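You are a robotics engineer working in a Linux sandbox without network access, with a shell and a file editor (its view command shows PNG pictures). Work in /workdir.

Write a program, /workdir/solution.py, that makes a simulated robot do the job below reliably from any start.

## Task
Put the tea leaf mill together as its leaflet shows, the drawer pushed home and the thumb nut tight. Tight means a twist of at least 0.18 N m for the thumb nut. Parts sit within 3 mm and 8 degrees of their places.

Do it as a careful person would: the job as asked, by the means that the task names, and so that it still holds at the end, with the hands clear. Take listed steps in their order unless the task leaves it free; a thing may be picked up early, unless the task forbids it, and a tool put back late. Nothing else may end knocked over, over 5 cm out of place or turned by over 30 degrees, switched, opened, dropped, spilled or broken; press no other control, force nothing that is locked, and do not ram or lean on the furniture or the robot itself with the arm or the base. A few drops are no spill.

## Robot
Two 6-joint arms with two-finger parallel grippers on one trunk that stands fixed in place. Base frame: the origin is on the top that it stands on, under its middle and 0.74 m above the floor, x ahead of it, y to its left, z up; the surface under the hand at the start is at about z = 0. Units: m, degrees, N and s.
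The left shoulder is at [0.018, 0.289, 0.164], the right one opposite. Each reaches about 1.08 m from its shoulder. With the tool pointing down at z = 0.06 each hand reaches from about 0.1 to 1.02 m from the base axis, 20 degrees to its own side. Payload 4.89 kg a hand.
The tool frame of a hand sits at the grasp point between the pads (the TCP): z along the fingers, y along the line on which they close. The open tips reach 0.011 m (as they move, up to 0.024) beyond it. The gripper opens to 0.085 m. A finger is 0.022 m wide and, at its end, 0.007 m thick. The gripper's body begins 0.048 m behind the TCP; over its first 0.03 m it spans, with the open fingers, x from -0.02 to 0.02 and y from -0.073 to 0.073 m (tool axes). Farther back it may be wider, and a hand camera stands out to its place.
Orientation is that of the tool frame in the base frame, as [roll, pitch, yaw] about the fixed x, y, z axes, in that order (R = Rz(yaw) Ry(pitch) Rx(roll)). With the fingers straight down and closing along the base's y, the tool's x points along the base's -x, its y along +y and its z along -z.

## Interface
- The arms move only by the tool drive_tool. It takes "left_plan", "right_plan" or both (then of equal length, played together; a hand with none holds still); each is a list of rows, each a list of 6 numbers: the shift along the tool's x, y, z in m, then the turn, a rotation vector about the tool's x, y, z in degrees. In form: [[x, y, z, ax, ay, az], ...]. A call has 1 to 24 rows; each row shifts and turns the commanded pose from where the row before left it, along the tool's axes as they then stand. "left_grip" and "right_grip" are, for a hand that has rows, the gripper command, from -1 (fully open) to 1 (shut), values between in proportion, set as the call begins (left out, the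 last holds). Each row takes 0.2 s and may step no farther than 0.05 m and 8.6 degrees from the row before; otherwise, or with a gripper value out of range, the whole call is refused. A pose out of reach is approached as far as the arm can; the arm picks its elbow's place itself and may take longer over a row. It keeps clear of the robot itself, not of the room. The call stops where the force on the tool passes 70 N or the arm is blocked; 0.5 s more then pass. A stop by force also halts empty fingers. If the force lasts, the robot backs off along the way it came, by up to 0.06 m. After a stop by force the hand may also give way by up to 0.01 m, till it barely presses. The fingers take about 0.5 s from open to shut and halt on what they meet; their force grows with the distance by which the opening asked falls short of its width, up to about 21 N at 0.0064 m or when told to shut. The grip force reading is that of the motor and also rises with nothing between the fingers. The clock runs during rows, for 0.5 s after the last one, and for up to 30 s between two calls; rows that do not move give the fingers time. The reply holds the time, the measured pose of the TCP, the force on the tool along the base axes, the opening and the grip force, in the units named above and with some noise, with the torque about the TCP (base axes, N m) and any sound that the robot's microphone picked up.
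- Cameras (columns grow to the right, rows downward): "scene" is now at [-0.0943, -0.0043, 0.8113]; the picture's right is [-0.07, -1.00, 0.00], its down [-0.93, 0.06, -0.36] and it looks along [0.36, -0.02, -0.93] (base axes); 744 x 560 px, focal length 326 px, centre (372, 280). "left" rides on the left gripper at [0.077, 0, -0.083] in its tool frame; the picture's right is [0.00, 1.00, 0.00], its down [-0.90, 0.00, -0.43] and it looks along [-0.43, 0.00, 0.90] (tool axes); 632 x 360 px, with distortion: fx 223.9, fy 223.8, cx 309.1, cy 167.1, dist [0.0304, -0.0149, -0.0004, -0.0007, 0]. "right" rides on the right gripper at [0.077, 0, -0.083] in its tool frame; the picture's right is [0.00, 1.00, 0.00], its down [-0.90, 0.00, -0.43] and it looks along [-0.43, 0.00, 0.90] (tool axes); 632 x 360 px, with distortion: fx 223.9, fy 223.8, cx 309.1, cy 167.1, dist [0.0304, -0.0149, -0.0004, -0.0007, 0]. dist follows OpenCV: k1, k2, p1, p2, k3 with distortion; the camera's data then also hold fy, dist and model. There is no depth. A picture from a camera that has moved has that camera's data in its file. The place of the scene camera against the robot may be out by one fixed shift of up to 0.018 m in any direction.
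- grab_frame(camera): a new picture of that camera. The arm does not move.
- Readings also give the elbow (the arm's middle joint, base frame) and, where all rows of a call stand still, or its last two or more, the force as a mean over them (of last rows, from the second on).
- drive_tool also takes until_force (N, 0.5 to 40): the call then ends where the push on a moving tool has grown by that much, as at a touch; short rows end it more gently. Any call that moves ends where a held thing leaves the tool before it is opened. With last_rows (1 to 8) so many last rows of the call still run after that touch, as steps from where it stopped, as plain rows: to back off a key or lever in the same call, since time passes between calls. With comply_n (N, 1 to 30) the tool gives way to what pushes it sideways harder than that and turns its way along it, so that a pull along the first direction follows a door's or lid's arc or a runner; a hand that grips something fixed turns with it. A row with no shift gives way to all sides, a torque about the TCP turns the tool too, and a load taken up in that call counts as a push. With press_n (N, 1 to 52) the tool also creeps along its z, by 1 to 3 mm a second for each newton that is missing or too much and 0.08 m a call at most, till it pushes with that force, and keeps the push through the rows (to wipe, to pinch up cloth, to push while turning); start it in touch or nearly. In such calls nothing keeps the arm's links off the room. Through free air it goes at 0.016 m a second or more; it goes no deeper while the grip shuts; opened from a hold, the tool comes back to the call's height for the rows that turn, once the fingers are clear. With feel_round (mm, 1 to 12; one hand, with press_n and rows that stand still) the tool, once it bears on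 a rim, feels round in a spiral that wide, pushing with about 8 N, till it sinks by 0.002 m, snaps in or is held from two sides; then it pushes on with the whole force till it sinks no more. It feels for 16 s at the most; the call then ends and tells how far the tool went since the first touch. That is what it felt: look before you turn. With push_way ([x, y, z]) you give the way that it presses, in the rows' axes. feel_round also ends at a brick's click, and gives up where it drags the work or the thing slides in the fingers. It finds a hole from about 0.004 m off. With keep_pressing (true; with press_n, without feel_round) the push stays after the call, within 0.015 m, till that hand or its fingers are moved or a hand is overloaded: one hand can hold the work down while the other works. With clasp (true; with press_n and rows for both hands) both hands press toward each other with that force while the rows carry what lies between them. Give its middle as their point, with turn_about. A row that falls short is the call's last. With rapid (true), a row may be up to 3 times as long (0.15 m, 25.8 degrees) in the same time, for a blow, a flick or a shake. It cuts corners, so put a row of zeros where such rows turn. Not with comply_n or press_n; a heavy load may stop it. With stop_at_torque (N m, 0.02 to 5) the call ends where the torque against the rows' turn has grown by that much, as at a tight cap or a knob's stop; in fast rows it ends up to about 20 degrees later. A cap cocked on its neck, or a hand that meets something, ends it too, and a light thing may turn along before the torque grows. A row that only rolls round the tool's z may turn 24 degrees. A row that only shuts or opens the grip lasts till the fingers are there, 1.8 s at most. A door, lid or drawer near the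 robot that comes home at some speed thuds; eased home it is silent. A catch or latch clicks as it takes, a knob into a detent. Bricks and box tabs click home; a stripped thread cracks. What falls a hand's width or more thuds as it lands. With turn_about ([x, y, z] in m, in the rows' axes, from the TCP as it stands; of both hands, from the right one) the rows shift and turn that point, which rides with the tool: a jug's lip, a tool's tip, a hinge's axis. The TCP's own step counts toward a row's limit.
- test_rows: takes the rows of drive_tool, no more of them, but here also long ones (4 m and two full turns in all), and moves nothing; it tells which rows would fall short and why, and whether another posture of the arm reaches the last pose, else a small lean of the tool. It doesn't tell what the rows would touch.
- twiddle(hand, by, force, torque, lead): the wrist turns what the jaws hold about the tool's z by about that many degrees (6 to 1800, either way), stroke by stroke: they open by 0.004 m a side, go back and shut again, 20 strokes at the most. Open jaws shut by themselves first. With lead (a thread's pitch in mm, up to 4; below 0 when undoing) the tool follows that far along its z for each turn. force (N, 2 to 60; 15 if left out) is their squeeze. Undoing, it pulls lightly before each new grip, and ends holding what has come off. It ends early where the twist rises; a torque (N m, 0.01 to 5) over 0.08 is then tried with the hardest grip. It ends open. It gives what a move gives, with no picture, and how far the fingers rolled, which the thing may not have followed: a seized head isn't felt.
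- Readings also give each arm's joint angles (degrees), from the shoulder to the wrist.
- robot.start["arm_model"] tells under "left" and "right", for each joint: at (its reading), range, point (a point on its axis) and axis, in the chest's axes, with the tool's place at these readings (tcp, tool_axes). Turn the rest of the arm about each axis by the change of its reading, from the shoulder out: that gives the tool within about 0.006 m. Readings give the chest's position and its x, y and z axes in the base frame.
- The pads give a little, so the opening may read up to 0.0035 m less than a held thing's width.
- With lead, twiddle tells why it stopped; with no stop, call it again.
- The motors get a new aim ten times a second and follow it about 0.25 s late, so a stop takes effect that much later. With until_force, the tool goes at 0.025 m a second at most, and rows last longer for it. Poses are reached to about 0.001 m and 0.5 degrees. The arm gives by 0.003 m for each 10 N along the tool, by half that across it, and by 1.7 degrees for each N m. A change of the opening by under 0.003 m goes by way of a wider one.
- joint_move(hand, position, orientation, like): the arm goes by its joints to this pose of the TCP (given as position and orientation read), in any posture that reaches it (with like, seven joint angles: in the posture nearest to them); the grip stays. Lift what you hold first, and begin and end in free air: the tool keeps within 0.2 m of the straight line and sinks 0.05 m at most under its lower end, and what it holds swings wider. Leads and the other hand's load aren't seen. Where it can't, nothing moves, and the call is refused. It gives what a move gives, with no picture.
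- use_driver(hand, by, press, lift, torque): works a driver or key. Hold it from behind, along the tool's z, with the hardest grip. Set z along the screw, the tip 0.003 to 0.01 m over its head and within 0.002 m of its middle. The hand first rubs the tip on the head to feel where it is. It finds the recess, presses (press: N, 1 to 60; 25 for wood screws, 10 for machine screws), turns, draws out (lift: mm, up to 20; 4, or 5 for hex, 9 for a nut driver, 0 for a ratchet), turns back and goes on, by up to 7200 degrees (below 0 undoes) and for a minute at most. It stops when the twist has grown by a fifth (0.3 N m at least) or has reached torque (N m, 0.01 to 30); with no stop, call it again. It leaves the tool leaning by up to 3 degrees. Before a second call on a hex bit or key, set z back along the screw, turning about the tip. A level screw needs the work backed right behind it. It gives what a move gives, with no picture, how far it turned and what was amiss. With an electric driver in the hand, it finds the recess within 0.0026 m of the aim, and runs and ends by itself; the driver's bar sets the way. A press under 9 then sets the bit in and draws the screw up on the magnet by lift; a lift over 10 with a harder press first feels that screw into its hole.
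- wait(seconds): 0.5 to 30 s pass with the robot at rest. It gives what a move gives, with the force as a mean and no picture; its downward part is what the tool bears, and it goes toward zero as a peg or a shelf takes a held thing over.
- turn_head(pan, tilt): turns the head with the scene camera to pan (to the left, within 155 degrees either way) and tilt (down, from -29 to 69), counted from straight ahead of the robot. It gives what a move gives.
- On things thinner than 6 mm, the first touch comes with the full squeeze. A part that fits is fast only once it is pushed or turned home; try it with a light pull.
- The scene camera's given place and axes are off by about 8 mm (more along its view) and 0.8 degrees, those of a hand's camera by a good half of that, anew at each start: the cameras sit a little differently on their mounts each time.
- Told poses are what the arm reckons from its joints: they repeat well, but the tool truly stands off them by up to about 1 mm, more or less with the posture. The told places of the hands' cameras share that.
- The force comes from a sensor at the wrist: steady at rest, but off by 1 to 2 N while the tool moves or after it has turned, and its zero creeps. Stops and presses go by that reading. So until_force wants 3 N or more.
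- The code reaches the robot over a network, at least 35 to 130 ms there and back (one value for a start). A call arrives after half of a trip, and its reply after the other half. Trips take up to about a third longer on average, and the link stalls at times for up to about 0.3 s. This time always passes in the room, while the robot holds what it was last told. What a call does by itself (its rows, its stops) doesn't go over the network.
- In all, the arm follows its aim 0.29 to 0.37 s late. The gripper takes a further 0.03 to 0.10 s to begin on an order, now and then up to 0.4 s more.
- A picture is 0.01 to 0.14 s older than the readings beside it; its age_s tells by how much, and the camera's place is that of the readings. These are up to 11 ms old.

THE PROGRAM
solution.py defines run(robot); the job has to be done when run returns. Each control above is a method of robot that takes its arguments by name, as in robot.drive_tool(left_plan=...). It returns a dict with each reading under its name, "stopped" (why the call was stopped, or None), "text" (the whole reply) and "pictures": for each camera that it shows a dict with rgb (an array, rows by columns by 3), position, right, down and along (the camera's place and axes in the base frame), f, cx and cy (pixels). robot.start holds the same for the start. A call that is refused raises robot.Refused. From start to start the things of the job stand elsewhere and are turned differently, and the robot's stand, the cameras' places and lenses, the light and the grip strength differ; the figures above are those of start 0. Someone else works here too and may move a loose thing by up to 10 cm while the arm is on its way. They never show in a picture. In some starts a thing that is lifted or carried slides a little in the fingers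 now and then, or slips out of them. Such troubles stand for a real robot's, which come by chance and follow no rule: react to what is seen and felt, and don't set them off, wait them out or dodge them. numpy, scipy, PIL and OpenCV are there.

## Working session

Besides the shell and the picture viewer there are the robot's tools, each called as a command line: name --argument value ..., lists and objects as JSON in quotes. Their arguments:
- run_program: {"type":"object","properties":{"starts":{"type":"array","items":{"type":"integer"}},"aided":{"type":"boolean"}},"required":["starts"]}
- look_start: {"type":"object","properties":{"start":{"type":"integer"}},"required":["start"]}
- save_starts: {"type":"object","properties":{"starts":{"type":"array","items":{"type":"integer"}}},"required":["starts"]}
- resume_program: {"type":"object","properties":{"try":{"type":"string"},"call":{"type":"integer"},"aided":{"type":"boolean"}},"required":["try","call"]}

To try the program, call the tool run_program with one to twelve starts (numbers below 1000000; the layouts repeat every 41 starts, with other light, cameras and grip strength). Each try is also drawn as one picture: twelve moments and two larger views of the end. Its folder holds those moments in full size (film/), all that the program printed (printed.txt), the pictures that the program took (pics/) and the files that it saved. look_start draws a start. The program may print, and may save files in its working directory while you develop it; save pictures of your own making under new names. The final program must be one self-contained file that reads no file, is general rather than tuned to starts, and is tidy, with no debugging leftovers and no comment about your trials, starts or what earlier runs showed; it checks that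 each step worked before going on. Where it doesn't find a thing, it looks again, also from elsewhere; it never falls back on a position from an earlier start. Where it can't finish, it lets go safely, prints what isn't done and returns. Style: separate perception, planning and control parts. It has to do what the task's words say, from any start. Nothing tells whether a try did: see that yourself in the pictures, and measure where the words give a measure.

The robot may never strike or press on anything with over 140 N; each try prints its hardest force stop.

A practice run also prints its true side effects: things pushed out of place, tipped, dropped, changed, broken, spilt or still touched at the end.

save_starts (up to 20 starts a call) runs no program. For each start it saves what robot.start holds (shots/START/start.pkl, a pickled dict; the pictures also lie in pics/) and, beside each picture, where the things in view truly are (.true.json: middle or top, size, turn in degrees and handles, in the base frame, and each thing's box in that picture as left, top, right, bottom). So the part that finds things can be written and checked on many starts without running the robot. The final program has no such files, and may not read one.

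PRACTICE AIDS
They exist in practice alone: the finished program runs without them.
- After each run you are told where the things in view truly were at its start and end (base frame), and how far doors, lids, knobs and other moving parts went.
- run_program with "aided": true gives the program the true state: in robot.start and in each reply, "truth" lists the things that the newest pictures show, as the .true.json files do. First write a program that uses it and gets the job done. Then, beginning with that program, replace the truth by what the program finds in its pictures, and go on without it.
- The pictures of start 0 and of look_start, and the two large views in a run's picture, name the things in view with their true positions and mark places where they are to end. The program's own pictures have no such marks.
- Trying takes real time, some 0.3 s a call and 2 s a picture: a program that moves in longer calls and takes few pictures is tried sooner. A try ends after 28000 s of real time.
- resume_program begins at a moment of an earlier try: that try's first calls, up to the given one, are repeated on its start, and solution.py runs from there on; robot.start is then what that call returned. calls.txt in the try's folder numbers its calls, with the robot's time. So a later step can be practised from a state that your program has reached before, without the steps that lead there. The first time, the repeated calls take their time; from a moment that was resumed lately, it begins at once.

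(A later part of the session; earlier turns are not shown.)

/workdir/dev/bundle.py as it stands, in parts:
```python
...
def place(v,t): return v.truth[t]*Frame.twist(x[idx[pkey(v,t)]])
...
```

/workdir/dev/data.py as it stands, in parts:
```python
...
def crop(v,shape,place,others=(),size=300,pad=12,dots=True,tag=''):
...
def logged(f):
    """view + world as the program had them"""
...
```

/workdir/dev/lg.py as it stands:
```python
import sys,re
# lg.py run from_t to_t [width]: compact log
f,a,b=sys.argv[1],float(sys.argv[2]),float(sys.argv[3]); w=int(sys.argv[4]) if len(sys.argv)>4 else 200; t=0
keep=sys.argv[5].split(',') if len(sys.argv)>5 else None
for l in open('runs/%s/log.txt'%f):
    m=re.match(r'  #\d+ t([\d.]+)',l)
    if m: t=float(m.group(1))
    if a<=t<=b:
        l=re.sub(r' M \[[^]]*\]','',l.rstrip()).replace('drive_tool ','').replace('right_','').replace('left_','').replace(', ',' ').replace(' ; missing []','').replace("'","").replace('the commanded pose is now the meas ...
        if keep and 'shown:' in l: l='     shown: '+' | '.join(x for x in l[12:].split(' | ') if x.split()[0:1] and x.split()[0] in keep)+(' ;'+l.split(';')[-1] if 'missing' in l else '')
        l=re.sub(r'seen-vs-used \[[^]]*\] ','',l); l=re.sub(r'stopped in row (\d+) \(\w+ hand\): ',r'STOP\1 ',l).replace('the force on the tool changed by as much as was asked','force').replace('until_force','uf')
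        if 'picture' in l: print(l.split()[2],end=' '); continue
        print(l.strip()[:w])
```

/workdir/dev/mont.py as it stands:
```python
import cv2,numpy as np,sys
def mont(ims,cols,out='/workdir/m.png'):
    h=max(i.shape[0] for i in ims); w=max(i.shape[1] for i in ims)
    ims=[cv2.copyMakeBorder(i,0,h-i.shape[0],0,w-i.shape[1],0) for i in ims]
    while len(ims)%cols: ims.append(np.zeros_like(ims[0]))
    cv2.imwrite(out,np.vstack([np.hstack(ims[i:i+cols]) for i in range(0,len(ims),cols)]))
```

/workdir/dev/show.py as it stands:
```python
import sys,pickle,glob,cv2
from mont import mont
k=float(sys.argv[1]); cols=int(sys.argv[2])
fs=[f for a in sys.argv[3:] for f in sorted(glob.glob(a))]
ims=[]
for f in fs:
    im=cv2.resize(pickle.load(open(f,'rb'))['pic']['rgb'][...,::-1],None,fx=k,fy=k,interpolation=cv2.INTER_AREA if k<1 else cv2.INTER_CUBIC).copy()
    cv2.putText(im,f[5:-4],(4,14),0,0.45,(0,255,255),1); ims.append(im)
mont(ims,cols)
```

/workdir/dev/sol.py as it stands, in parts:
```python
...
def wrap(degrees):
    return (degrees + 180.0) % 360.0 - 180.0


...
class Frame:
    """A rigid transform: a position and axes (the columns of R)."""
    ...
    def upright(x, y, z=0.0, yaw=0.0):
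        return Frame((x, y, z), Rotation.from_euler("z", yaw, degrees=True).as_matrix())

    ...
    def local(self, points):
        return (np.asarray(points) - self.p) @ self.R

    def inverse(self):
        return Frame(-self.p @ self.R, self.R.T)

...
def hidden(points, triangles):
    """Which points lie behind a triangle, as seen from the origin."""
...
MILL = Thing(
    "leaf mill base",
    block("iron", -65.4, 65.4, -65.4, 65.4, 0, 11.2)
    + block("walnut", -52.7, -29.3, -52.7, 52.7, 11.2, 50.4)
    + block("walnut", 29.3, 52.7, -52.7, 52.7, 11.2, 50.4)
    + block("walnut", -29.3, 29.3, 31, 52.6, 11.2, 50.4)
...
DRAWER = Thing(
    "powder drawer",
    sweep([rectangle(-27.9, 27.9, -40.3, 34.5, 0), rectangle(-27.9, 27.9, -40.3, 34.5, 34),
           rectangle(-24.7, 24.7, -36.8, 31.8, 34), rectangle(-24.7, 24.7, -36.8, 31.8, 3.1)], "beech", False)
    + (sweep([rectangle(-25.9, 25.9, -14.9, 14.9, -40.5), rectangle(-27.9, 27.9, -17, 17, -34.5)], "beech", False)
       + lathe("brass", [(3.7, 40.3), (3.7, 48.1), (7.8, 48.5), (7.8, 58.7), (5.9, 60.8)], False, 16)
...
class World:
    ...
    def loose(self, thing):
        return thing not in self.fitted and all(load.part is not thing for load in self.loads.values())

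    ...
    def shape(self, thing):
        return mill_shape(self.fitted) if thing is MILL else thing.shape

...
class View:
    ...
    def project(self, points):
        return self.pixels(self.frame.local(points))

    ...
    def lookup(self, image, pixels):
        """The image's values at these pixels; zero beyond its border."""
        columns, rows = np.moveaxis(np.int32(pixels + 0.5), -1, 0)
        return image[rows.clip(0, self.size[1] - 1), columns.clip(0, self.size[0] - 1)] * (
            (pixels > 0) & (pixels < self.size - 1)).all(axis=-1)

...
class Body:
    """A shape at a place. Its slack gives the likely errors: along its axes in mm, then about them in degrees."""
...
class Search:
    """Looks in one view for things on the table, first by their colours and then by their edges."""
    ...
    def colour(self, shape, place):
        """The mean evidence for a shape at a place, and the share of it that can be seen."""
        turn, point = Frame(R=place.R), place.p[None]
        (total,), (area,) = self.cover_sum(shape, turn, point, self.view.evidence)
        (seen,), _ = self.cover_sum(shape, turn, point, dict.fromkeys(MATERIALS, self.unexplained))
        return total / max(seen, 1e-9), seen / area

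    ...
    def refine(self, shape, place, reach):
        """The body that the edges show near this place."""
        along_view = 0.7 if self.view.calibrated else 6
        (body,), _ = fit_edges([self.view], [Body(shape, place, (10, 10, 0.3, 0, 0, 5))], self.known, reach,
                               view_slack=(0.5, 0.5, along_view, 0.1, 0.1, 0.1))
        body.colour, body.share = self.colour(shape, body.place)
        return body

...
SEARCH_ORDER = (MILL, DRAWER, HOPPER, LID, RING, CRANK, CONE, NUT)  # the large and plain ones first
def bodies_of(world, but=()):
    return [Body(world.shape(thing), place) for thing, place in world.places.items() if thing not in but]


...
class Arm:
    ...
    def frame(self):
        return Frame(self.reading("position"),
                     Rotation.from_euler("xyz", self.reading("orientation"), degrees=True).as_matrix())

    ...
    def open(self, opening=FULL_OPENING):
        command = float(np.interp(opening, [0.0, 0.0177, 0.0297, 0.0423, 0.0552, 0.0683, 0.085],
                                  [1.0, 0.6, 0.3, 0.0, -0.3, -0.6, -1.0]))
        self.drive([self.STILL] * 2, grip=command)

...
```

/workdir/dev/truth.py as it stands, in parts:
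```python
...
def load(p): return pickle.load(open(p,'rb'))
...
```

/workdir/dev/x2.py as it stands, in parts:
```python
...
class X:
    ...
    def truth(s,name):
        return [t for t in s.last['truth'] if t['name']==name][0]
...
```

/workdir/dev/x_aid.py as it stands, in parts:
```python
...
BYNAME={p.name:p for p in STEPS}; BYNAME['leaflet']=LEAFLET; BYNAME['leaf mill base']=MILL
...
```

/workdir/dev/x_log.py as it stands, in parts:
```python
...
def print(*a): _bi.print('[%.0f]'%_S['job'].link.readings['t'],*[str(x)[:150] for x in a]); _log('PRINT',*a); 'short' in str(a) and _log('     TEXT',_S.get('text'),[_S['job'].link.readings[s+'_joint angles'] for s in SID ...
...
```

```bash
cd /workdir && for r in runs/01[789]_* runs/02[0-2]_* runs/030_*; do echo "== $r: $(grep -c '>> take' $r/log.txt) takes; $(grep -c 'left the\|leaves the\|slipped\|thud' $r/log.txt)"; grep -n 'left the\|leaves the\|slipped\|thud' $r/log.txt | cut -c1-260; done; ls runs/030_start7
```

```text
== runs/017_start0: 1 takes; 0
== runs/017_start17: 2 takes; 0
== runs/017_start25: 1 takes; 0
== runs/018_start13: 1 takes; 0
== runs/018_start17: 10 takes; 6
266:  #160 t328.9 drive_tool r 6 rows  [356.9, 31.5, 225.4, 150.0, -31.9] F [-0.1, -0.8, -0.5] M [0.11, -0.05, 0.02] o 0.0 stopped in row 6 (right hand): the held thing left the tool; the commanded pose is now the measured one {'heard': 'thud', 'stopped in row
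267:PRINT Setback: stopped in row 6 (right hand): the held thing left the tool; the commanded pose is now the measured one
438:  #255 t481.7 drive_tool r 7 rows  [307.9, -222.5, 96.1, 31.5, -0.1] F [0.2, -0.2, 0.1] M [0.01, 0.03, -0.02] o 0.0 stopped in row 1 (right hand): the held thing left the tool; the commanded pose is now the measured one {'stopped in row 1 (right hand)': 't
439:PRINT Setback: stopped in row 1 (right hand): the held thing left the tool; the commanded pose is now the measured one
463:  #271 t513.5 drive_tool r 5 rows  [292.3, -225.8, 95.8, 47.8, 0.2] F [0.4, -0.1, -0.8] M [0.05, 0.07, 0.0] o 0.0 stopped in row 5 (right hand): the held thing left the tool; the commanded pose is now the measured one {'stopped in row 5 (right hand)': 'the
464:PRINT Setback: stopped in row 5 (right hand): the held thing left the tool; the commanded pose is now the measured one
== runs/018_start26: 1 takes; 0
== runs/018_start8: 4 takes; 2
56:  #31 t71.9 drive_tool r 7 rows  [459.2, 11.0, 224.7, -43.0, -32.1] F [-0.3, 0.3, -0.3] M [-0.02, 0.0, -0.02] o 0.0 stopped in row 7 (right hand): the held thing left the tool; the commanded pose is now the measured one {'heard': 'thud', 'stopped in row 7 (
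57:PRINT Setback: stopped in row 7 (right hand): the held thing left the tool; the commanded pose is now the measured one
== runs/019_start13: 18 takes; 2
422:  #223 t506.3 drive_tool r 11 rows  [292.4, -336.5, 224.1, 44.9, -32.0] F [-0.2, 0.1, -0.7] M [-0.06, 0.01, 0.0] o 0.0 stopped in row 11 (right hand): the held thing left the tool; the commanded pose is now the measured one {'heard': 'thud', 'stopped in ro
423:PRINT Setback: stopped in row 11 (right hand): the held thing left the tool; the commanded pose is now the measured one
== runs/019_start26: 19 takes; 0
== runs/019_start38: 7 takes; 0
== runs/019_start8: 8 takes; 2
53:  #28 t66.0 drive_tool r 12 rows  [460.5, 13.4, 146.2, -42.5, -32.2] F [0.0, 0.8, -0.1] M [-0.05, -0.01, 0.04] o 0.0 stopped in row 9 (right hand): the held thing left the tool; the commanded pose is now the measured one {'stopped in row 9 (right hand)': 't
54:PRINT Setback: stopped in row 9 (right hand): the held thing left the tool; the commanded pose is now the measured one
== runs/020_start26: 0 takes; 0
== runs/021_start26: 3 takes; 0
== runs/022_start0: 0 takes; 0
== runs/022_start13: 0 takes; 0
== runs/022_start26: 0 takes; 0
== runs/030_start1: 9 takes; 0
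== runs/030_start10: 11 takes; 0
== runs/030_start11: 7 takes; 0
== runs/030_start12: 4 takes; 0
== runs/030_start14: 8 takes; 0
== runs/030_start2: 8 takes; 0
== runs/030_start3: 9 takes; 0
== runs/030_start4: 10 takes; 0
== runs/030_start5: 7 takes; 0
== runs/030_start6: 5 takes; 0
== runs/030_start7: 9 takes; 2
348:  #279 t494.3 drive_tool r 24 rows  [311.1, -205.5, 225.2, 97.6, -0.3] F [-1.7, -7.8, 0.1] M [1.19, -0.26, 0.02] o 0.0 stopped in row 15 (right hand): the held thing left the tool; the commanded pose is now the measured one {'heard': 'thud', 'stopped in ro
349:PRINT Setback: stopped in row 15 (right hand): the held thing left the tool; the commanded pose is now the measured one
== runs/030_start9: 10 takes; 3
382:  #309 t583.9 drive_tool r 12 rows  [196.5, -172.8, 224.8, 59.9, -0.3] F [0.3, 0.1, -0.3] M [-0.02, 0.05, -0.01] o 0.0  {'heard': 'thud'}
384:  #311 t585.0 drive_tool r 21 rows  [196.6, -172.4, 224.7, 60.1, -0.3] F [0.3, 0.3, -0.3] M [-0.04, 0.03, -0.01] o 0.0 stopped in row 1 (right hand): the held thing left the tool; the commanded pose is now the measured one {'stopped in row 1 (right hand)':
385:PRINT Setback: stopped in row 1 (right hand): the held thing left the tool; the commanded pose is now the measured one
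calls.txt
film
film.png
log.txt
pics
printed.txt
solution.py
states.pkl
v001.pkl
v002.pkl
v003.pkl
v004.pkl
v005.pkl
v006.pkl
v007.pkl
v008.pkl
v009.pkl
v010.pkl
v011.pkl
v012.pkl
v013.pkl
v014.pkl
v015.pkl
v016.pkl
v017.pkl
v018.pkl
v019.pkl
v020.pkl
v021.pkl
v022.pkl
v023.pkl
v024.pkl
v025.pkl
v026.pkl
v027.pkl
v028.pkl
v029.pkl
v030.pkl
v031.pkl
v032.pkl
v033.pkl
v034.pkl
v035.pkl
v036.pkl
v037.pkl
v038.pkl
v039.pkl
v040.pkl
v041.pkl
v042.pkl
v043.pkl
v044.pkl
v045.pkl
v046.pkl
v047.pkl
v048.pkl
v049.pkl
v050.pkl
v051.pkl
v052.pkl
v053.pkl
v054.pkl
v055.pkl
v056.pkl
v057.pkl
v058.pkl
v059.pkl
v060.pkl
v061.pkl
v062.pkl
v063.pkl
v064.pkl
v065.pkl
v066.pkl
v067.pkl
v068.pkl
v069.pkl
v070.pkl
v071.pkl
```

```bash
cd /workdir && for s in 1 3 4 7 9 12; do echo "=== $s"; grep -n "PRINT\|>> " runs/030_start$s/log.txt | cut -c1-110 | awk '{printf "%s; ", $0} END{print ""}' | sed 's/score [-0-9.]*//g; s/\[[^]]*\]//g; s/  */ /g'; done
```

```text
=== 1
1:>> survey; 17:>> calibrate right; 35:>> find_front ; 39:>> take right powder drawer; 44:PRINT Setback: something is in the way; 45:>> calibrate left; 66:>> take left powder drawer; 81:>> slide_in left powder drawer; 100:>> push_home ; 107:>> check powder drawer; 113:>> take right burr cone; 129:>> put_on right burr cone; 141:>> check burr cone; 146:>> take right burr ring; 156:PRINT Setback: the burr ring has moved; 159:>> take right burr ring; 174:>> put_on right burr ring; 186:>> check burr ring; 191:>> take right copper hopper; 206:>> put_on right copper hopper; 219:>> check copper hopper; 224:>> take right hopper lid; 240:>> put_on right hopper lid; 252:>> check hopper lid; 258:>> take right mill crank; 273:>> put_on right mill crank; 285:>> check mill crank; 291:>> take left thumb nut; 308:>> put_on left thumb nut; 328:>>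 tighten ; 432:>> check thumb nut; 437:>> check powder drawer; 442:PRINT end; calls 370 pictures 61 real 1372 s cpu 71 s; 
=== 3
1:>> survey; 17:>> calibrate right; 35:>> find_front ; 39:>> turn_mill right ; 53:>> find_front; 62:>> take right powder drawer; 68:PRINT Setback: the powder drawer has moved; 70:>> calibrate left; 93:>> take left powder drawer; 108:>> slide_in left powder drawer; 116:PRINT Setback: the part met something on its way to the mill; 119:>> slide_in left powder drawer; 126:PRINT Setback: the part met something on its way to the mill; 129:>> park left powder drawer; 141:>> take left powder drawer; 157:>> slide_in left powder drawer; 176:>> push_home ; 183:>> check powder drawer; 189:>> take right burr cone; 206:>> put_on right burr cone; 218:>> check burr cone; 223:>> take right burr ring; 239:>> put_on right burr ring; 251:>> check burr ring; 256:>> take right copper hopper; 271:>> put_on right copper hopper; 284:>> check copper hopper; 289:>> take right hopper lid; 304:>> put_on right hopper lid; 316:>> check hopper lid; 321:>> take right mill crank; 336:>> put_on right mill crank; 348:>> check mill crank; 353:>> take right thumb nut; 368:>> put_on right thumb nut; 378:>> tighten ; 447:>> check thumb nut; 452:>> check powder drawer; 457:PRINT end; calls 375 pictures 68 real 1301 s cpu 75 s; 
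=== 4
1:>> survey; 17:>> calibrate right; 30:PRINT Setback: the mill has moved; 31:>> calibrate right; 49:>> find_front ; 53:>> turn_mill right ; 67:>> find_front; 75:>> take right powder drawer; 91:>> slide_in right powder drawer; 110:>> push_home ; 117:>> check powder drawer; 123:>> take right burr cone; 140:>> put_on right burr cone; 152:>> check burr cone; 158:>> take right burr ring; 174:>> put_on right burr ring; 191:>> check burr ring; 196:>> take right copper hopper; 201:PRINT Setback: the copper hopper is not where it was; 202:>> seek copper hopper; 216:>> take right copper hopper; 231:>> put_on right copper hopper; 244:>> check copper hopper; 249:>> take right hopper lid; 264:>> put_on right hopper lid; 277:>> check hopper lid; 282:>> take right mill crank; 297:>> park right mill crank; 309:>> take right mill crank; 324:>> put_on right mill crank; 336:>> check mill crank; 342:>> take right thumb nut; 347:PRINT Setback: the thumb nut is not where it was; 348:>> seek thumb nut; 352:>> take right thumb nut; 367:>> put_on right thumb nut; 383:>> tighten ; 445:>> check thumb nut; 450:>> check powder drawer; 455:PRINT end; calls 371 pictures 74 real 1290 s cpu 80 s; 
=== 7
1:>> survey; 17:>> calibrate right; 35:>> find_front ; 39:>> turn_mill right ; 53:>> find_front; 70:>> turn_mill right ; 84:>> find_front; 103:>> take right powder drawer; 118:>> slide_in right powder drawer; 141:>> push_home ; 148:>> check powder drawer; 154:>> take right burr cone; 169:>> put_on right burr cone; 181:>> check burr cone; 186:>> take right burr ring; 202:>> put_on right burr ring; 219:>> check burr ring; 224:>> take right copper hopper; 239:>> put_on right copper hopper; 252:>> check copper hopper; 257:>> take right hopper lid; 272:>> put_on right hopper lid; 285:>> check hopper lid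; 290:>> take right mill crank; 305:>> put_on right mill crank; 317:>> check mill crank; 322:>> take right thumb nut; 327:PRINT Setback: the thumb nut is not where it was; 328:>> seek thumb nut; 332:>> take right thumb nut; 347:>> put_on right thumb nut; 349:PRINT Setback: stopped in row 15 (right hand): the held thing left the tool; the commanded pose is now the; 350:>> seek thumb nut; 354:>> take right thumb nut; 369:>> put_on right thumb nut; 385:>> tighten ; 426:>> check thumb nut; 431:>> check powder drawer; 436:PRINT end; calls 357 pictures 71 real 1175 s cpu 70 s; 
=== 9
1:>> survey; 17:>> calibrate right; 37:>> find_front ; 41:>> turn_mill right ; 57:>> find_front; 67:>> calibrate left; 86:>> take left powder drawer; 101:>> park left powder drawer; 112:>> take right powder drawer; 128:>> slide_in right powder drawer; 153:>> push_home ; 160:>> check powder drawer; 166:>> take right burr cone; 183:>> put_on right burr cone; 196:>> check burr cone; 202:>> take right burr ring; 217:>> put_on right burr ring; 238:>> check burr ring; 243:>> take right copper hopper; 258:>> put_on right copper hopper; 271:>> check copper hopper; 276:>> take right hopper lid; 291:>> put_on right hopper lid; 304:>> check hopper lid; 309:>> take right mill crank; 325:>> put_on right mill crank; 337:>> check mill crank; 342:>> take right thumb nut; 357:>> park right thumb nut; 368:>> take right thumb nut; 383:>> put_on right thumb nut; 385:PRINT Setback: stopped in row 1 (right hand): the held thing left the tool; the commanded pose is now the ; 386:>> seek thumb nut; 390:>> take right thumb nut; 405:>> put_on right thumb nut; 422:>> tighten ; 463:>> check thumb nut; 468:>> check powder drawer; 473:PRINT end; calls 391 pictures 78 real 1314 s cpu 93 s; 
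=== 12
1:>> survey; 17:>> calibrate right; 37:>> find_front ; 41:>> turn_mill right ; 46:PRINT Setback: the leaf mill base has moved; 47:>> turn_mill right ; 61:>> find_front; 75:>> take right powder drawer; 93:>> park right powder drawer; 105:PRINT Setback: the powder drawer did not get to the table; 108:>> park right powder drawer; 119:>> take right powder drawer; 124:PRINT Setback: the powder drawer has moved; 125:>> take right powder drawer; 141:>> park right powder drawer; 152:>> take right powder drawer; 167:>> slide_in right powder drawer; 187:>> push_home ; 194:>> check powder drawer; 199:PRINT Setback: the mill is not where it was; 200:>> check powder drawer; 204:PRINT Setback: the mill is not where it was; 205:>> check powder drawer; 209:PRINT Setback: the mill is not where it was; 210:>> check powder drawer; 214:PRINT Setback: the mill is not where it was; 215:>> check powder drawer; 219:PRINT Setback: the mill is not where it was; 220:PRINT Not done: powder drawer, burr cone, burr ring, copper hopper, hopper lid, mill crank, thumb nut; 221:PRINT end; calls 184 pictures 37 real 484 s cpu 47 s; 
```

```bash
cd /workdir && grep -c TILT runs/0[1-3]*_*/log.txt | grep -v ':0'; for s in 7 9; do grep -n "seat: thumb" runs/030_start$s/log.txt; done; python3 dev/lg.py 030_start7 470 530 200 nut; python3 dev/lg.py 030_start4 0 2000 200 hopper | grep -B8 -A18 "copper hopper is not"
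```

```text
runs/019_start13/log.txt:14
runs/019_start8/log.txt:1
430:     seat: thumb nut s0.94 n63 [-0.1, 0.0, 1.5, 0.0, 0.0, -0.1] true [0.0, 0.0, 1.0, -0.0, -0.0, -138.0] tilt 0
467:     seat: thumb nut s0.92 n64 [0.0, 0.2, 0.9, -0.0, 0.0, 0.0] true [0.0, 0.0, 1.0, 0.0, 0.0, 105.0] tilt 0
#267 t471.9 r 3 rows  [330.6 -418.2 224.8 0.1 -0.2] F [0.7 3.9 -0.1] o 0.0525
#268 t473.1 r 2 rows {grip: -0.23} [330.6 -418.3 224.8 0.1 -0.1] F [0.6 4.0 -0.3] o 0.0525
v060 shown: nut c0.99 s0.90 v1.0 e[-0.2 -0.6]
#270 t479.3 r 24 rows {uf: 5.0} [330.7 -418.7 107.5 0.1 -0.1] F [0.3 0.2 0.1] o 0.0525
#271 t481.7 r 8 rows {uf: 5.0} [330.5 -418.6 78.4 0.1 -0.1] F [0.3 -0.1 0.1] o 0.0525
v061 shown: nut c0.98 s0.92 v1.0 e[0.8 -0.3]
#273 t485.1 r 11 rows {uf: 5.0} [331.7 -419.0 28.1 0.1 -0.1] F [-0.7 0.0 0.5] o 0.0525
#274 t486.7 r 3 rows {grip: 1.0} [331.7 -419.0 28.1 -0.2 -0.1] F [-0.4 0.0 0.0] o 0.0276
v062 load: FIRST s0.97 slip [0.0 0.0 0.0] true-used [-0.8 0.0 0.5] tilt 1/0
shown:
#277 t490.5 r 12 rows  [330.4 -418.2 225.7 0.3 0.1] F [-0.4 -0.1 -1.2] o 0.0276
>> put_on right [289.0 10.0 186.0 -104.0 -0.0] score 0.013 thumb nut
#279 t494.3 r 24 rows  [311.1 -205.5 225.2 97.6 -0.3] F [-1.7 -7.8 0.1] o 0.0 STOP15 the held thing left the tool;  {heard: thud STOP15 the held thing left the tool; }
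PRINT Setback: STOP15 the held thing left the tool;
>> seek thumb nut
#281 t498.2 r 14 rows  [284.2 -419.8 256.5 -0.8 1.2] F [-0.3 0.3 -0.2] o 0.0
v063 shown: nut c0.92 s0.98 v1.0 e[-0.3 0.8]
>> take right [318.0 -274.0 29.0 0.0 0.0] score 0.015 thumb nut
#284 t501.0 r 5 rows  [318.0 -273.9 225.7 -0.3 -0.1] F [-0.6 -0.5 0.0] o 0.0
#285 t502.6 r 2 rows {grip: -0.23} [318.0 -274.0 225.7 -0.3 -0.1] F [-0.2 0.0 -0.1] o 0.0525
v064 shown: nut c0.99 s0.86 v1.0 e[-0.1 0.4]
#287 t509.6 r 24 rows {uf: 5.0} [317.5 -274.3 107.9 0.2 -0.2] F [-0.1 -0.1 0.8] o 0.0525
#288 t512.1 r 8 rows {uf: 5.0} [317.7 -274.1 78.9 -0.3 -0.2] F [0.2 0.4 0.0] o 0.0525
v065 shown: nut c0.98 s0.95 v1.0 e[1.2 0.2]
#290 t515.8 r 12 rows {uf: 5.0} [320.0 -275.1 28.2 0.2 0.3] F [-0.3 -0.2 0.1] o 0.0525
#291 t517.8 r 3 rows {grip: 1.0} [320.0 -275.1 28.2 0.2 0.3] F [-0.6 0.2 -0.2] o 0.0276
v066 load: FIRST s0.99 slip [0.0 0.0 0.0] true-used [-1.2 0.0 0.5] tilt 0/0
shown:
#294 t521.8 r 12 rows  [317.5 -273.8 225.0 0.2 -0.0] F [0.3 0.2 -1.8] o 0.0276
>> put_on right [289.0 9.0 186.0 -104.0 -0.0] score 0.013 thumb nut
#296 t527.7 r 24 rows  [289.3 -0.6 225.1 188.0 -0.1] F [-2.1 -9.2 -0.7] o 0.0276
#298 t529.1 r 2 rows  [288.6 10.2 224.6 195.8 -0.1] F [-2.3 -9.1 -0.7] o 0.0276
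v067 load:  s0.99 slip [0.0 0.0 0.0] true-used [0.4 -0.5 0.1] tilt 0/0
shown:
>> check burr ring
#155 t276.6 r 9 rows  [349.2 -45.9 222.7 111.0 15.8] F [0.5 0.7 0.8] o 0.0643
v036 shown:
seat: burr ring s0.78 n94 [-0.1 -0.0 -2.1 -0.0 -0.0 0.0] true [0.0 0.0 0.0 0.0 0.0 95.0] tilt 0
>> take right [645.0 -592.0 47.0 105.0 0.0] score 0.015 copper hopper
#158 t282.7 r 17 rows  [646.7 -591.9 223.7 105.1 0.2] F [0.3 0.1 0.3] o 0.0643
#159 t284.1 r 2 rows {grip: -0.93} [646.9 -591.8 224.1 105.1 0.1] F [0.2 -0.2 0.5] o 0.0823
v037 shown:  ; missing [hopper]
PRINT Setback: the copper hopper is not where it was
>> seek copper hopper
#162 t288.3 r 15 rows  [600.1 -592.0 255.8 0.0 1.0] F [-0.9 -1.9 1.1] o 0.0823
v038 shown:  ; missing [hopper]
#165 t292.7 r 16 rows  [668.2 -630.9 257.0 119.9 1.2] F [0.3 0.5 0.8] o 0.0823
v039 shown:  ; missing [hopper]
#168 t298.8 r 24 rows  [667.0 -569.1 256.4 -72.0 1.2] F [-2.2 -3.4 2.1] o 0.0823
#170 t300.9 r 7 rows  [667.9 -553.3 256.8 -120.0 1.3] F [-3.1 -4.2 2.2] o 0.0823
v040 shown:  ; missing [hopper]
#173 t306.1 r 19 rows  [261.4 -0.6 317.6 0.1 -4.0] F [-1.1 -2.0 1.3] o 0.0823
v041 shown: hopper c0.95 s0.65 v1.0 e[-1.3 -0.3]
>> take right [283.0 -227.0 47.0 0.0 0.0] score 0.015 copper hopper
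#176 t309.6 r 8 rows  [282.6 -227.3 224.5 0.1 0.1] F [-1.2 -1.6 1.5] o 0.0823
#177 t310.8 r 2 rows {grip: -0.93} [282.7 -227.2 224.7 0.1 0.2] F [-1.4 -1.6 1.3] o 0.0823
v042 shown: hopper c0.88 s0.83 v1.0 e[-0.9 0.4]
#179 t316.6 r 24 rows {uf: 5.0} [282.8 -227.6 108.9 0.1 -0.0] F [0.1 -0.1 0.7] o 0.0823
#180 t318.2 r 4 rows {uf: 5.0} [283.2 -226.7 97.4 0.1 -0.0] F [-0.1 0.0 -0.2] o 0.0823
v043 shown: hopper c0.89 s0.74 v1.0 e[0.2 -0.0]
#182 t322.0 r 12 rows {uf: 5.0} [283.2 -226.6 46.8 0.1 -0.3] F [0.2 0.0 0.0] o 0.0823
```

```bash
cd /workdir && rm -f m.png && python3 dev/show.py 1 2 runs/030_start12/v03[23].pkl runs/030_start7/v05[6789].pkl; python3 dev/lg.py 030_start12 300 2000 200 | tail -32 | head -16
```

```text
#171 t300.0 r 1 rows  [242.2 73.1 218.0 16.1 15.8] F [0.2 -1.5 -0.3] o 0.0851
v033 shown: lid c0.81 s0.98 v1.0 e[-0.2 -0.2] | ring c0.41 s0.80 v1.0 e[0.5 1.8] | crank c0.65 s0.92 v1.0 e[-1.0 0.1] y0.6 | cone c0.55 s0.91 v1.0 e[-0.2 0.1]
PRINT Setback: the mill is not where it was
>> check powder drawer
#174 t302.2 r 1 rows  [242.1 73.1 217.9 16.1 15.8] F [0.2 -1.2 -0.2] o 0.0851
v034 shown: lid c0.80 s0.98 v1.0 e[-0.2 -0.1] | ring c0.42 s0.78 v1.0 e[0.8 1.8] | crank c0.67 s0.92 v1.0 e[-1.0 0.1] y0.4 | cone c0.51 s0.91 v1.0 e[-0.1 0.1]
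PRINT Setback: the mill is not where it was
>> check powder drawer
#177 t304.3 r 1 rows  [243.1 73.8 217.9 15.6 16.0] F [-0.6 -1.7 -0.2] o 0.0851
v035 shown: lid c0.80 s0.96 v1.0 e[-0.1 -0.5] | ring c0.43 s0.81 v1.0 e[0.4 1.3] | crank c0.68 s0.93 v1.0 e[-0.5 -0.3] y0.8 | cone c0.64 s0.95 v1.0 e[-0.4 -0.3]
PRINT Setback: the mill is not where it was
>> check powder drawer
#180 t306.1 r 1 rows  [243.0 72.8 219.1 16.1 16.3] F [0.4 -1.8 -0.2] o 0.0851
v036 shown: lid c0.80 s0.97 v1.0 e[0.1 -0.7] | ring c0.37 s0.84 v1.0 e[0.9 1.7] | crank c0.68 s0.89 v1.0 e[-0.6 -0.4] y0.3 | cone c0.58 s0.93 v1.0 e[0.1 -0.1]
PRINT Setback: the mill is not where it was
>> check powder drawer
```

View /workdir/m.png

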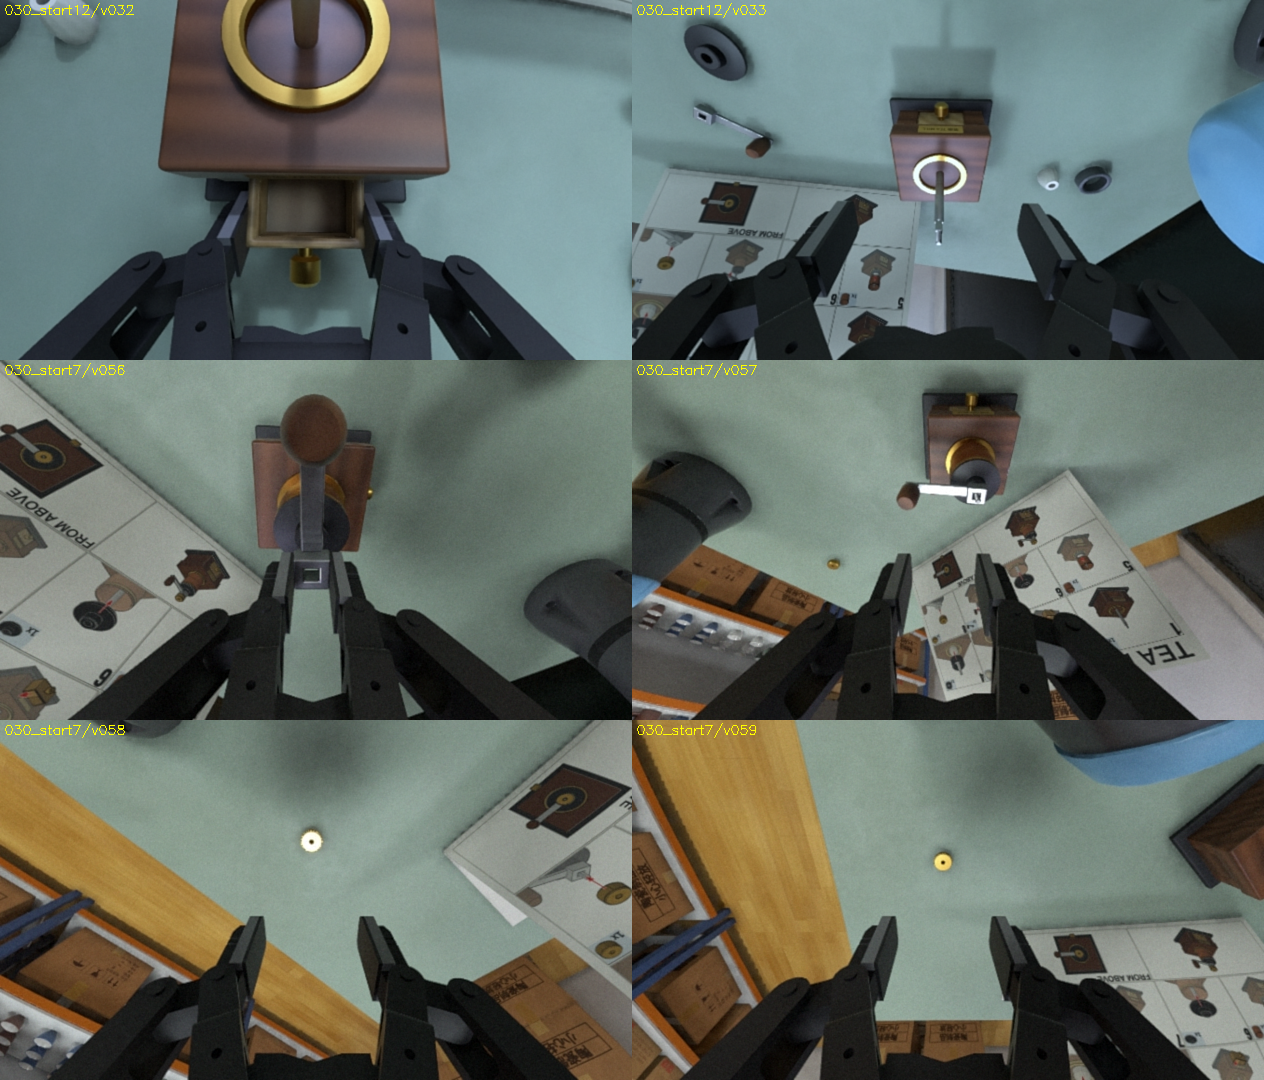

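```bash
cd /workdir && cat > /tmp/g2.py <<'E'
import sys; sys.path.insert(0,'/workdir/dev')
from data import *
d=load(sorted(glob.glob('runs/019_start13/v*.pkl'))[-1])
for t in d['known'].values():
    if 'hopper' in t['name']: print(t)
d=load(sorted(glob.glob('runs/019_start8/v*.pkl'))[-1])
print(d['known']['thumb nut'])
E
python3 /tmp/g2.py; grep -n "hopper c" runs/030_start4/log.txt | sed 's/.*\(hopper c[^|;]*\).*/\1/' | head -30; grep LEAFLET runs/030_start*/log.txt | cut -c1-220
```

```text
{'name': 'copper hopper', 'centre': [0.262, -0.492, 0.029], 'size': [0.058, 0.058, 0.05], 'yaw': 124.0, 'tilt': 90, 'foot_top_z': [-0.004, 0.062]}
{'name': 'hopper lid', 'centre': [0.302, -0.072, 0.011], 'size': [0.058, 0.058, 0.022], 'yaw': 85.0, 'tilt': 0, 'foot_top_z': [0.0, 0.023]}
{'name': 'thumb nut', 'centre': [-0.003, 0.061, 0.014], 'size': [0.028, 0.028, 0.015], 'yaw': 127.0, 'tilt': 90, 'foot_top_z': [-0.005, 0.033]}
hopper c0.66 s0.62 v0.9 e[473.9, -299.0] 
hopper c0.74 s0.74 v1.0 e[450.9, -293.5] 
hopper c0.72 s0.61 v1.0 e[358.8, -357.2] 
hopper c0.95 s0.65 v1.0 e[-1.3, -0.3] 
hopper c0.88 s0.83 v1.0 e[-0.9, 0.4] 
hopper c0.89 s0.74 v1.0 e[0.2, -0.0] 
runs/030_start1/log.txt:     LEAFLET [486.5, -35.7, 0.0, 0.0, 0.0, -3.1] [0.7, 2.3, 0.0, 0.0, 0.0, -0.1] wall 0.5620325837504591 [[-0.056, -0.639], [0.737, 0.564]]
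runs/030_start10/log.txt:     LEAFLET [474.5, 2.3, 0.0, 0.0, 0.0, 9.8] [-3.9, 2.1, 0.0, 0.0, 0.0, 0.8] wall 0.5510528786584702 [[-0.057, -0.646], [0.719, 0.549]]
runs/030_start11/log.txt:     LEAFLET [514.6, -29.8, 0.0, -0.0, 0.0, -2.3] [14.1, -3.3, 0.0, -0.0, 0.0, -1.3] wall 0.5895646361044348 [[-0.055, -0.611], [0.74, 0.59]]
runs/030_start12/log.txt:     LEAFLET [488.2, -101.2, 0.0, 0.0, 0.0, 8.0] [0.5, 5.3, 0.0, 0.0, 0.0, 0.0] wall 0.6027660488359085 [[-0.058, -0.593], [0.73, 0.599]]
runs/030_start14/log.txt:     LEAFLET [399.9, 70.5, -0.0, 0.0, 0.0, 7.5] [5.0, 1.1, -0.0, 0.0, 0.0, 1.5] wall 0.52 [[-0.055, -0.594], [0.734, 0.606]]
runs/030_start2/log.txt:     LEAFLET [505.9, 204.6, -0.0, 0.0, 0.0, -0.3] [8.4, -0.4, -0.0, 0.0, 0.0, -0.3] wall 0.6895358899096491 [[-0.057, -0.497], [0.72, 0.692]]
runs/030_start3/log.txt:     LEAFLET [482.6, 73.2, 0.0, 0.0, 0.0, 2.9] [5.6, -7.0, 0.0, 0.0, 0.0, -0.1] wall 0.6894772234424159 [[-0.054, -0.502], [0.739, 0.696]]
runs/030_start4/log.txt:     LEAFLET [527.6, -72.5, 0.0, 0.0, 0.0, 2.1] [2.0, -1.9, 0.0, 0.0, 0.0, 1.1] wall 0.6030766160968193 [[-0.054, -0.595], [0.734, 0.6]]
runs/030_start5/log.txt:     LEAFLET [466.6, 5.3, 0.0, 0.0, 0.0, -1.3] [4.0, 3.0, 0.0, -0.0, 0.0, 0.7] wall 0.5538556321839615 [[-0.059, -0.651], [0.736, 0.558]]
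runs/030_start6/log.txt:     LEAFLET [470.6, 11.2, 0.0, -0.0, 0.0, 8.6] [0.9, 0.1, 0.0, -0.0, 0.0, -0.4] wall 0.5924058646648445 [[-0.058, -0.599], [0.724, 0.591]]
runs/030_start7/log.txt:     LEAFLET [464.0, -92.7, 0.0, 0.0, 0.0, 4.1] [8.1, -1.5, 0.0, 0.0, 0.0, 0.1] wall 0.6027730784222716 [[-0.056, -0.6], [0.721, 0.606]]
runs/030_start9/log.txt:     LEAFLET [465.2, 231.9, 0.0, -0.0, 0.0, 0.3] [3.7, 6.9, 0.0, -0.0, 0.0, 0.3] wall 0.7003141414429255 [[-0.056, -0.49], [0.732, 0.713]]
```

```bash
cd /workdir && cat > dev/t_track.py <<'E'
"""Tracking quality at the true place, and for the drawer turned round."""
from data import *
import sys
out=[]
for run in sys.argv[2:]:
  for f in sorted(glob.glob(run+'/v*.pkl')):
    v,W=logged(f)
    if not v.calibrated: continue
    held=[Body(v.load.part.shape,v.hand*v.load.in_tool)] if v.load else []
    for t in SEARCH_ORDER:
        if t in v.inview and W.loose(t) and v.raw[t]['tilt']<3 and v.raw[t]['foot_top_z'][0]<0.003:
            if t is MILL and (MILL not in W.places): continue
            S=Search(v,W.table,[*bodies_of(W,but=[t]),*held]); sh=W.shape(t); P=v.truth[t]
            if t is MILL: P=min((P*Frame.upright(0,0,0,q) for q in(0,90,180,270)),key=lambda p:abs(wrap(p.yaw-W.places[MILL].yaw)))
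            if S.colour(sh,P)[1]<0.2: continue
            b=S.refine(sh,P,0.004); r=dict(f=f,t=t.name,c=b.colour,s=b.support,n=b.points,v=b.share,e=np.linalg.norm((b.place.p-P.p)[:2]),d=np.linalg.norm(v.frame.p-P.p),step=v.step)
            if t is DRAWER:
                c=Frame((0,-0.003,0)); b=S.refine(sh,P*c*Frame.upright(0,0,0,180)*c.inverse(),0.004); r.update(c2=b.colour,s2=b.support,n2=b.points,v2=b.share)
            out.append(r)
pickle.dump(out,open(sys.argv[1],'wb'))
E
cd /workdir && export OMP_NUM_THREADS=1 && (python3 dev/t_track.py /tmp/tr1.pkl runs/030_start1 runs/030_start1[0124] runs/030_start2 runs/019_start26 & python3 dev/t_track.py /tmp/tr2.pkl runs/030_start[345679] ; wait) && cat > /tmp/g3.py <<'E'
import pickle,numpy as np
R=pickle.load(open('/tmp/tr1.pkl','rb'))+pickle.load(open('/tmp/tr2.pkl','rb'))
for t in sorted({r['t'] for r in R}):
    X=[r for r in R if r['t']==t and r['v']>0.5 and r['d']<0.45]
    print(t,len(X),'c',np.percentile([r['c'] for r in X],[0,2,10,50]).round(2),'s',np.percentile([r['s'] for r in X],[0,2,10,50]).round(2),'e',np.percentile([r['e']*1000 for r in X],[50,90,100]).round(1))
    print('   ',[(r['f'][5:-4],round(r['c'],2),round(r['s'],2)) for r in sorted(X,key=lambda r:r['c']*r['s']**2)[:4]])
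X=[r for r in R if 'c2' in r]
d=np.array([[r['n']*(2*r['s']-1)-r['n2']*(2*r['s2']-1),r['c']-r['c2'],r['n'],r['v'],r['d']] for r in X]); print(len(d)); print(d[np.argsort(d[:,0])[:25]].round(2))
E
python3 /tmp/g3.py
```

```text
burr cone 86 c [0.33 0.43 0.56 0.86] s [0.7  0.73 0.82 0.9 ] e [0.5 1.3 2.1]
    [('030_start5/v010', np.float64(0.33), np.float64(0.7)), ('030_start12/v013', np.float64(0.38), np.float64(0.88)), ('030_start5/v013', np.float64(0.6), np.float64(0.72)), ('030_start12/v025', np.float64(0.46), np.float64(0.83))]
burr ring 117 c [0.22 0.29 0.58 0.79] s [0.6  0.65 0.71 0.83] e [0.9 1.6 2.3]
    [('030_start3/v034', np.float64(0.22), np.float64(0.71)), ('030_start14/v027', np.float64(0.44), np.float64(0.65)), ('030_start12/v025', np.float64(0.3), np.float64(0.79)), ('030_start12/v013', np.float64(0.26), np.float64(0.85))]
copper hopper 90 c [0.73 0.74 0.82 0.9 ] s [0.64 0.68 0.73 0.86] e [0.9 1.7 3.1]
    [('030_start7/v039', np.float64(0.79), np.float64(0.67)), ('030_start9/v020', np.float64(0.9), np.float64(0.64)), ('030_start7/v032', np.float64(0.81), np.float64(0.72)), ('030_start4/v034', np.float64(0.91), np.float64(0.68))]
hopper lid 98 c [0.45 0.57 0.71 0.89] s [0.79 0.8  0.86 0.93] e [0.9 1.7 2.9]
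    [('030_start1/v015', np.float64(0.57), np.float64(0.8)), ('030_start1/v030', np.float64(0.45), np.float64(0.9)), ('030_start1/v040', np.float64(0.61), np.float64(0.8)), ('030_start1/v043', np.float64(0.59), np.float64(0.86))]
leaf mill base 278 c [0.09 0.25 0.45 0.57] s [0.57 0.66 0.74 0.84] e [0.7 1.3 4.2]
    [('030_start12/v035', np.float64(0.09), np.float64(0.88)), ('030_start12/v036', np.float64(0.09), np.float64(0.89)), ('030_start12/v034', np.float64(0.1), np.float64(0.89)), ('030_start12/v033', np.float64(0.1), np.float64(0.88))]
mill crank 123 c [0.27 0.43 0.68 0.81] s [0.7  0.77 0.81 0.89] e [0.8 1.5 2.5]
    [('030_start14/v023', np.float64(0.27), np.float64(0.8)), ('030_start14/v022', np.float64(0.31), np.float64(0.8)), ('030_start14/v021', np.float64(0.35), np.float64(0.76)), ('030_start5/v011', np.float64(0.65), np.float64(0.7))]
powder drawer 75 c [0.39 0.57 0.69 0.87] s [0.71 0.77 0.8  0.87] e [0.8 1.5 1.7]
    [('030_start10/v023', np.float64(0.39), np.float64(0.9)), ('030_start12/v025', np.float64(0.53), np.float64(0.86)), ('030_start9/v020', np.float64(0.63), np.float64(0.8)), ('030_start3/v023', np.float64(0.84), np.float64(0.71))]
thumb nut 149 c [-0.13  0.06  0.69  0.96] s [0.77 0.82 0.88 0.94] e [0.8 1.3 2.2]
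    [('030_start7/v046', np.float64(-0.13), np.float64(0.82)), ('030_start7/v058', np.float64(-0.11), np.float64(0.8)), ('030_start4/v065', np.float64(-0.0), np.float64(0.83)), ('030_start11/v031', np.float64(0.07), np.float64(0.93))]
81
[[ 1.60e+01  1.50e-01  2.79e+02  1.00e+00  3.40e-01]
 [ 1.70e+01  1.10e-01  2.76e+02  1.00e+00  3.40e-01]
 [ 2.00e+01  2.00e-01  2.83e+02  1.00e+00  3.40e-01]
 [ 2.20e+01  1.30e-01  2.91e+02  1.00e+00  3.30e-01]
 [ 2.20e+01  1.20e-01  2.58e+02  1.00e+00  3.40e-01]
 [ 2.30e+01  1.10e-01  2.59e+02  1.00e+00  3.40e-01]
 [ 2.50e+01  9.00e-02  2.77e+02  1.00e+00  3.40e-01]
 [ 2.50e+01  1.80e-01  2.00e+02  4.00e-01  2.90e-01]
 [ 2.70e+01  9.00e-02  1.39e+02  8.90e-01  5.10e-01]
 [ 2.70e+01  1.20e-01  8.30e+01  3.80e-01  3.90e-01]
 [ 2.80e+01  9.00e-02  2.58e+02  1.00e+00  3.40e-01]
 [ 2.80e+01  1.50e-01  1.48e+02  4.10e-01  3.50e-01]
 [ 3.00e+01  9.00e-02  2.77e+02  1.00e+00  3.40e-01]
 [ 3.00e+01  1.10e-01  2.74e+02  1.00e+00  3.40e-01]
 [ 3.10e+01  7.00e-02  1.92e+02  8.30e-01  3.50e-01]
 [ 3.10e+01  1.00e-02  1.22e+02  9.00e-01  5.30e-01]
 [ 3.20e+01 -0.00e+00  2.84e+02  8.20e-01  3.10e-01]
 [ 3.30e+01  1.20e-01  2.67e+02  1.00e+00  3.50e-01]
 [ 3.60e+01  1.00e-02  1.96e+02  9.40e-01  4.20e-01]
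 [ 3.60e+01 -1.00e-02  1.80e+02  1.00e+00  4.80e-01]
 [ 3.70e+01  7.00e-02  3.70e+02  7.20e-01  2.10e-01]
 [ 3.80e+01  1.10e-01  2.73e+02  1.00e+00  3.40e-01]
 [ 3.80e+01  1.30e-01  2.78e+02  1.00e+00  3.40e-01]
 [ 3.90e+01  4.00e-02  1.75e+02  8.50e-01  3.90e-01]
 [ 3.90e+01 -0.00e+00  3.18e+02  1.00e+00  4.40e-01]]
```

```bash
cd /workdir && cat > /tmp/g4.py <<'E'
import sys; sys.path.insert(0,'/workdir/dev')
from data import *
R=pickle.load(open('/tmp/tr1.pkl','rb'))+pickle.load(open('/tmp/tr2.pkl','rb'))
ims=[];seen=set()
for r in sorted((r for r in R if r['v']>.5 and r['d']<.45),key=lambda r:r['c']):
    key=(r['t'],r['f'][:-9])
    if key in seen: continue
    seen.add(key)
    v,W=logged(r['f']); t=BYNAME[r['t']]; sh=W.shape(t); P=v.truth[t]
    if t is MILL: P=W.places[MILL]
    pts,ar,mat=sh.samples; q=P(pts); w=np.sum(ar@P.R.T*(v.frame.p-q),axis=1)>0
    w&=~hidden(v.frame.local(q),v.frame.local(P(sh.vertices))[sh.faces])
    px=v.project(q); s=''
    for m in np.unique(mat[w]):
        k=w&(mat==m)
        if k.sum()>15: s+=' %s h%s s%s b%s'%(m,*[np.percentile(v.lookup(c,px[k]),[20,50,80]).round(2 if i else 0).tolist() for i,c in enumerate(v.colours)])
    print(r['f'][5:-4],r['t'],round(r['c'],2),s); ims.append(crop(v,sh,P,dots=False,size=200,tag=r['f'][9:-4]))
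    if len(ims)==18: break
mont(ims,6)
E
rm -f m.png; python3 /tmp/g4.py
```

```text
030_start7/v046 thumb nut -0.13  brass h[-23.0, 24.0, 48.0] s[0.14, 0.16, 0.23] b[-0.02, 0.39, 0.66]
030_start4/v065 thumb nut -0.0  brass h[15.0, 43.0, 54.0] s[0.11, 0.17, 0.26] b[0.13, 0.49, 0.75]
030_start11/v031 thumb nut 0.07  brass h[-36.0, 45.0, 65.0] s[0.08, 0.17, 0.46] b[-0.63, 0.11, 0.58]
030_start12/v036 leaf mill base 0.09  walnut h[-18.0, -10.0, 33.0] s[0.25, 0.34, 0.48] b[-0.98, -0.25, -0.07]
030_start14/v046 thumb nut 0.18  brass h[-43.0, 23.0, 68.0] s[0.11, 0.13, 0.51] b[-0.43, 0.25, 0.49]
030_start3/v048 thumb nut 0.2  brass h[63.0, 71.0, 88.0] s[0.17, 0.24, 0.35] b[-0.32, 0.21, 0.45]
030_start3/v034 burr ring 0.22  iron h[-54.0, -40.0, 6.0] s[0.03, 0.08, 0.15] b[-1.34, -0.88, -0.39]
030_start12/v013 burr ring 0.26  iron h[-130.0, -93.0, -69.0] s[0.05, 0.08, 0.14] b[-1.38, -0.97, -0.45]
030_start14/v023 mill crank 0.27  steel h[-44.0, -24.0, 59.0] s[0.02, 0.08, 0.15] b[-0.86, -0.71, -0.36] walnut h[0.0, 0.0, 0.0] s[0.0, 0.0, 0.0] b[0.0, 0.0, -0.0]
030_start5/v010 burr cone 0.33  ceramic h[-7.0, 0.0, 6.0] s[0.0, 0.06, 0.08] b[-0.27, 0.0, 0.0]
030_start9/v043 leaf mill base 0.35  walnut h[-1.0, 4.0, 32.0] s[0.29, 0.37, 0.53] b[-0.93, -0.49, -0.34]
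030_start11/v040 leaf mill base 0.36  copper h[-33.0, 33.0, 44.0] s[0.24, 0.54, 0.72] b[-1.39, -1.12, -0.81] walnut h[-10.0, 6.0, 19.0] s[0.23, 0.27, 0.36] b[-0.89, -0.68, -0.19]
030_start1/v041 leaf mill base 0.36  copper h[32.0, 42.0, 54.0] s[0.79, 0.87, 0.99] b[-1.45, -1.21, -0.92] walnut h[-3.0, 10.0, 37.0] s[0.29, 0.34, 0.45] b[-1.21, -0.66, -0.49]
030_start7/v039 leaf mill base 0.38  walnut h[-3.0, 9.0, 34.0] s[0.27, 0.36, 0.49] b[-1.06, -0.46, -0.2]
030_start12/v013 burr cone 0.38  ceramic h[-28.0, -10.0, 10.0] s[0.04, 0.07, 0.1] b[-0.35, -0.08, 0.16]
030_start6/v018 burr ring 0.39  iron h[-72.0, -64.0, -54.0] s[0.01, 0.06, 0.16] b[-0.96, -0.62, -0.33]
030_start10/v023 powder drawer 0.39  beech h[27.0, 41.0, 45.0] s[0.25, 0.38, 0.45] b[-0.76, -0.39, -0.19]
030_start14/v017 leaf mill base 0.4  iron h[-47.0, -41.0, -8.0] s[0.07, 0.11, 0.15] b[-1.37, -1.22, -1.16] walnut h[-13.0, 2.0, 19.0] s[0.14, 0.25, 0.33] b[-1.35, -0.5, -0.04]
```

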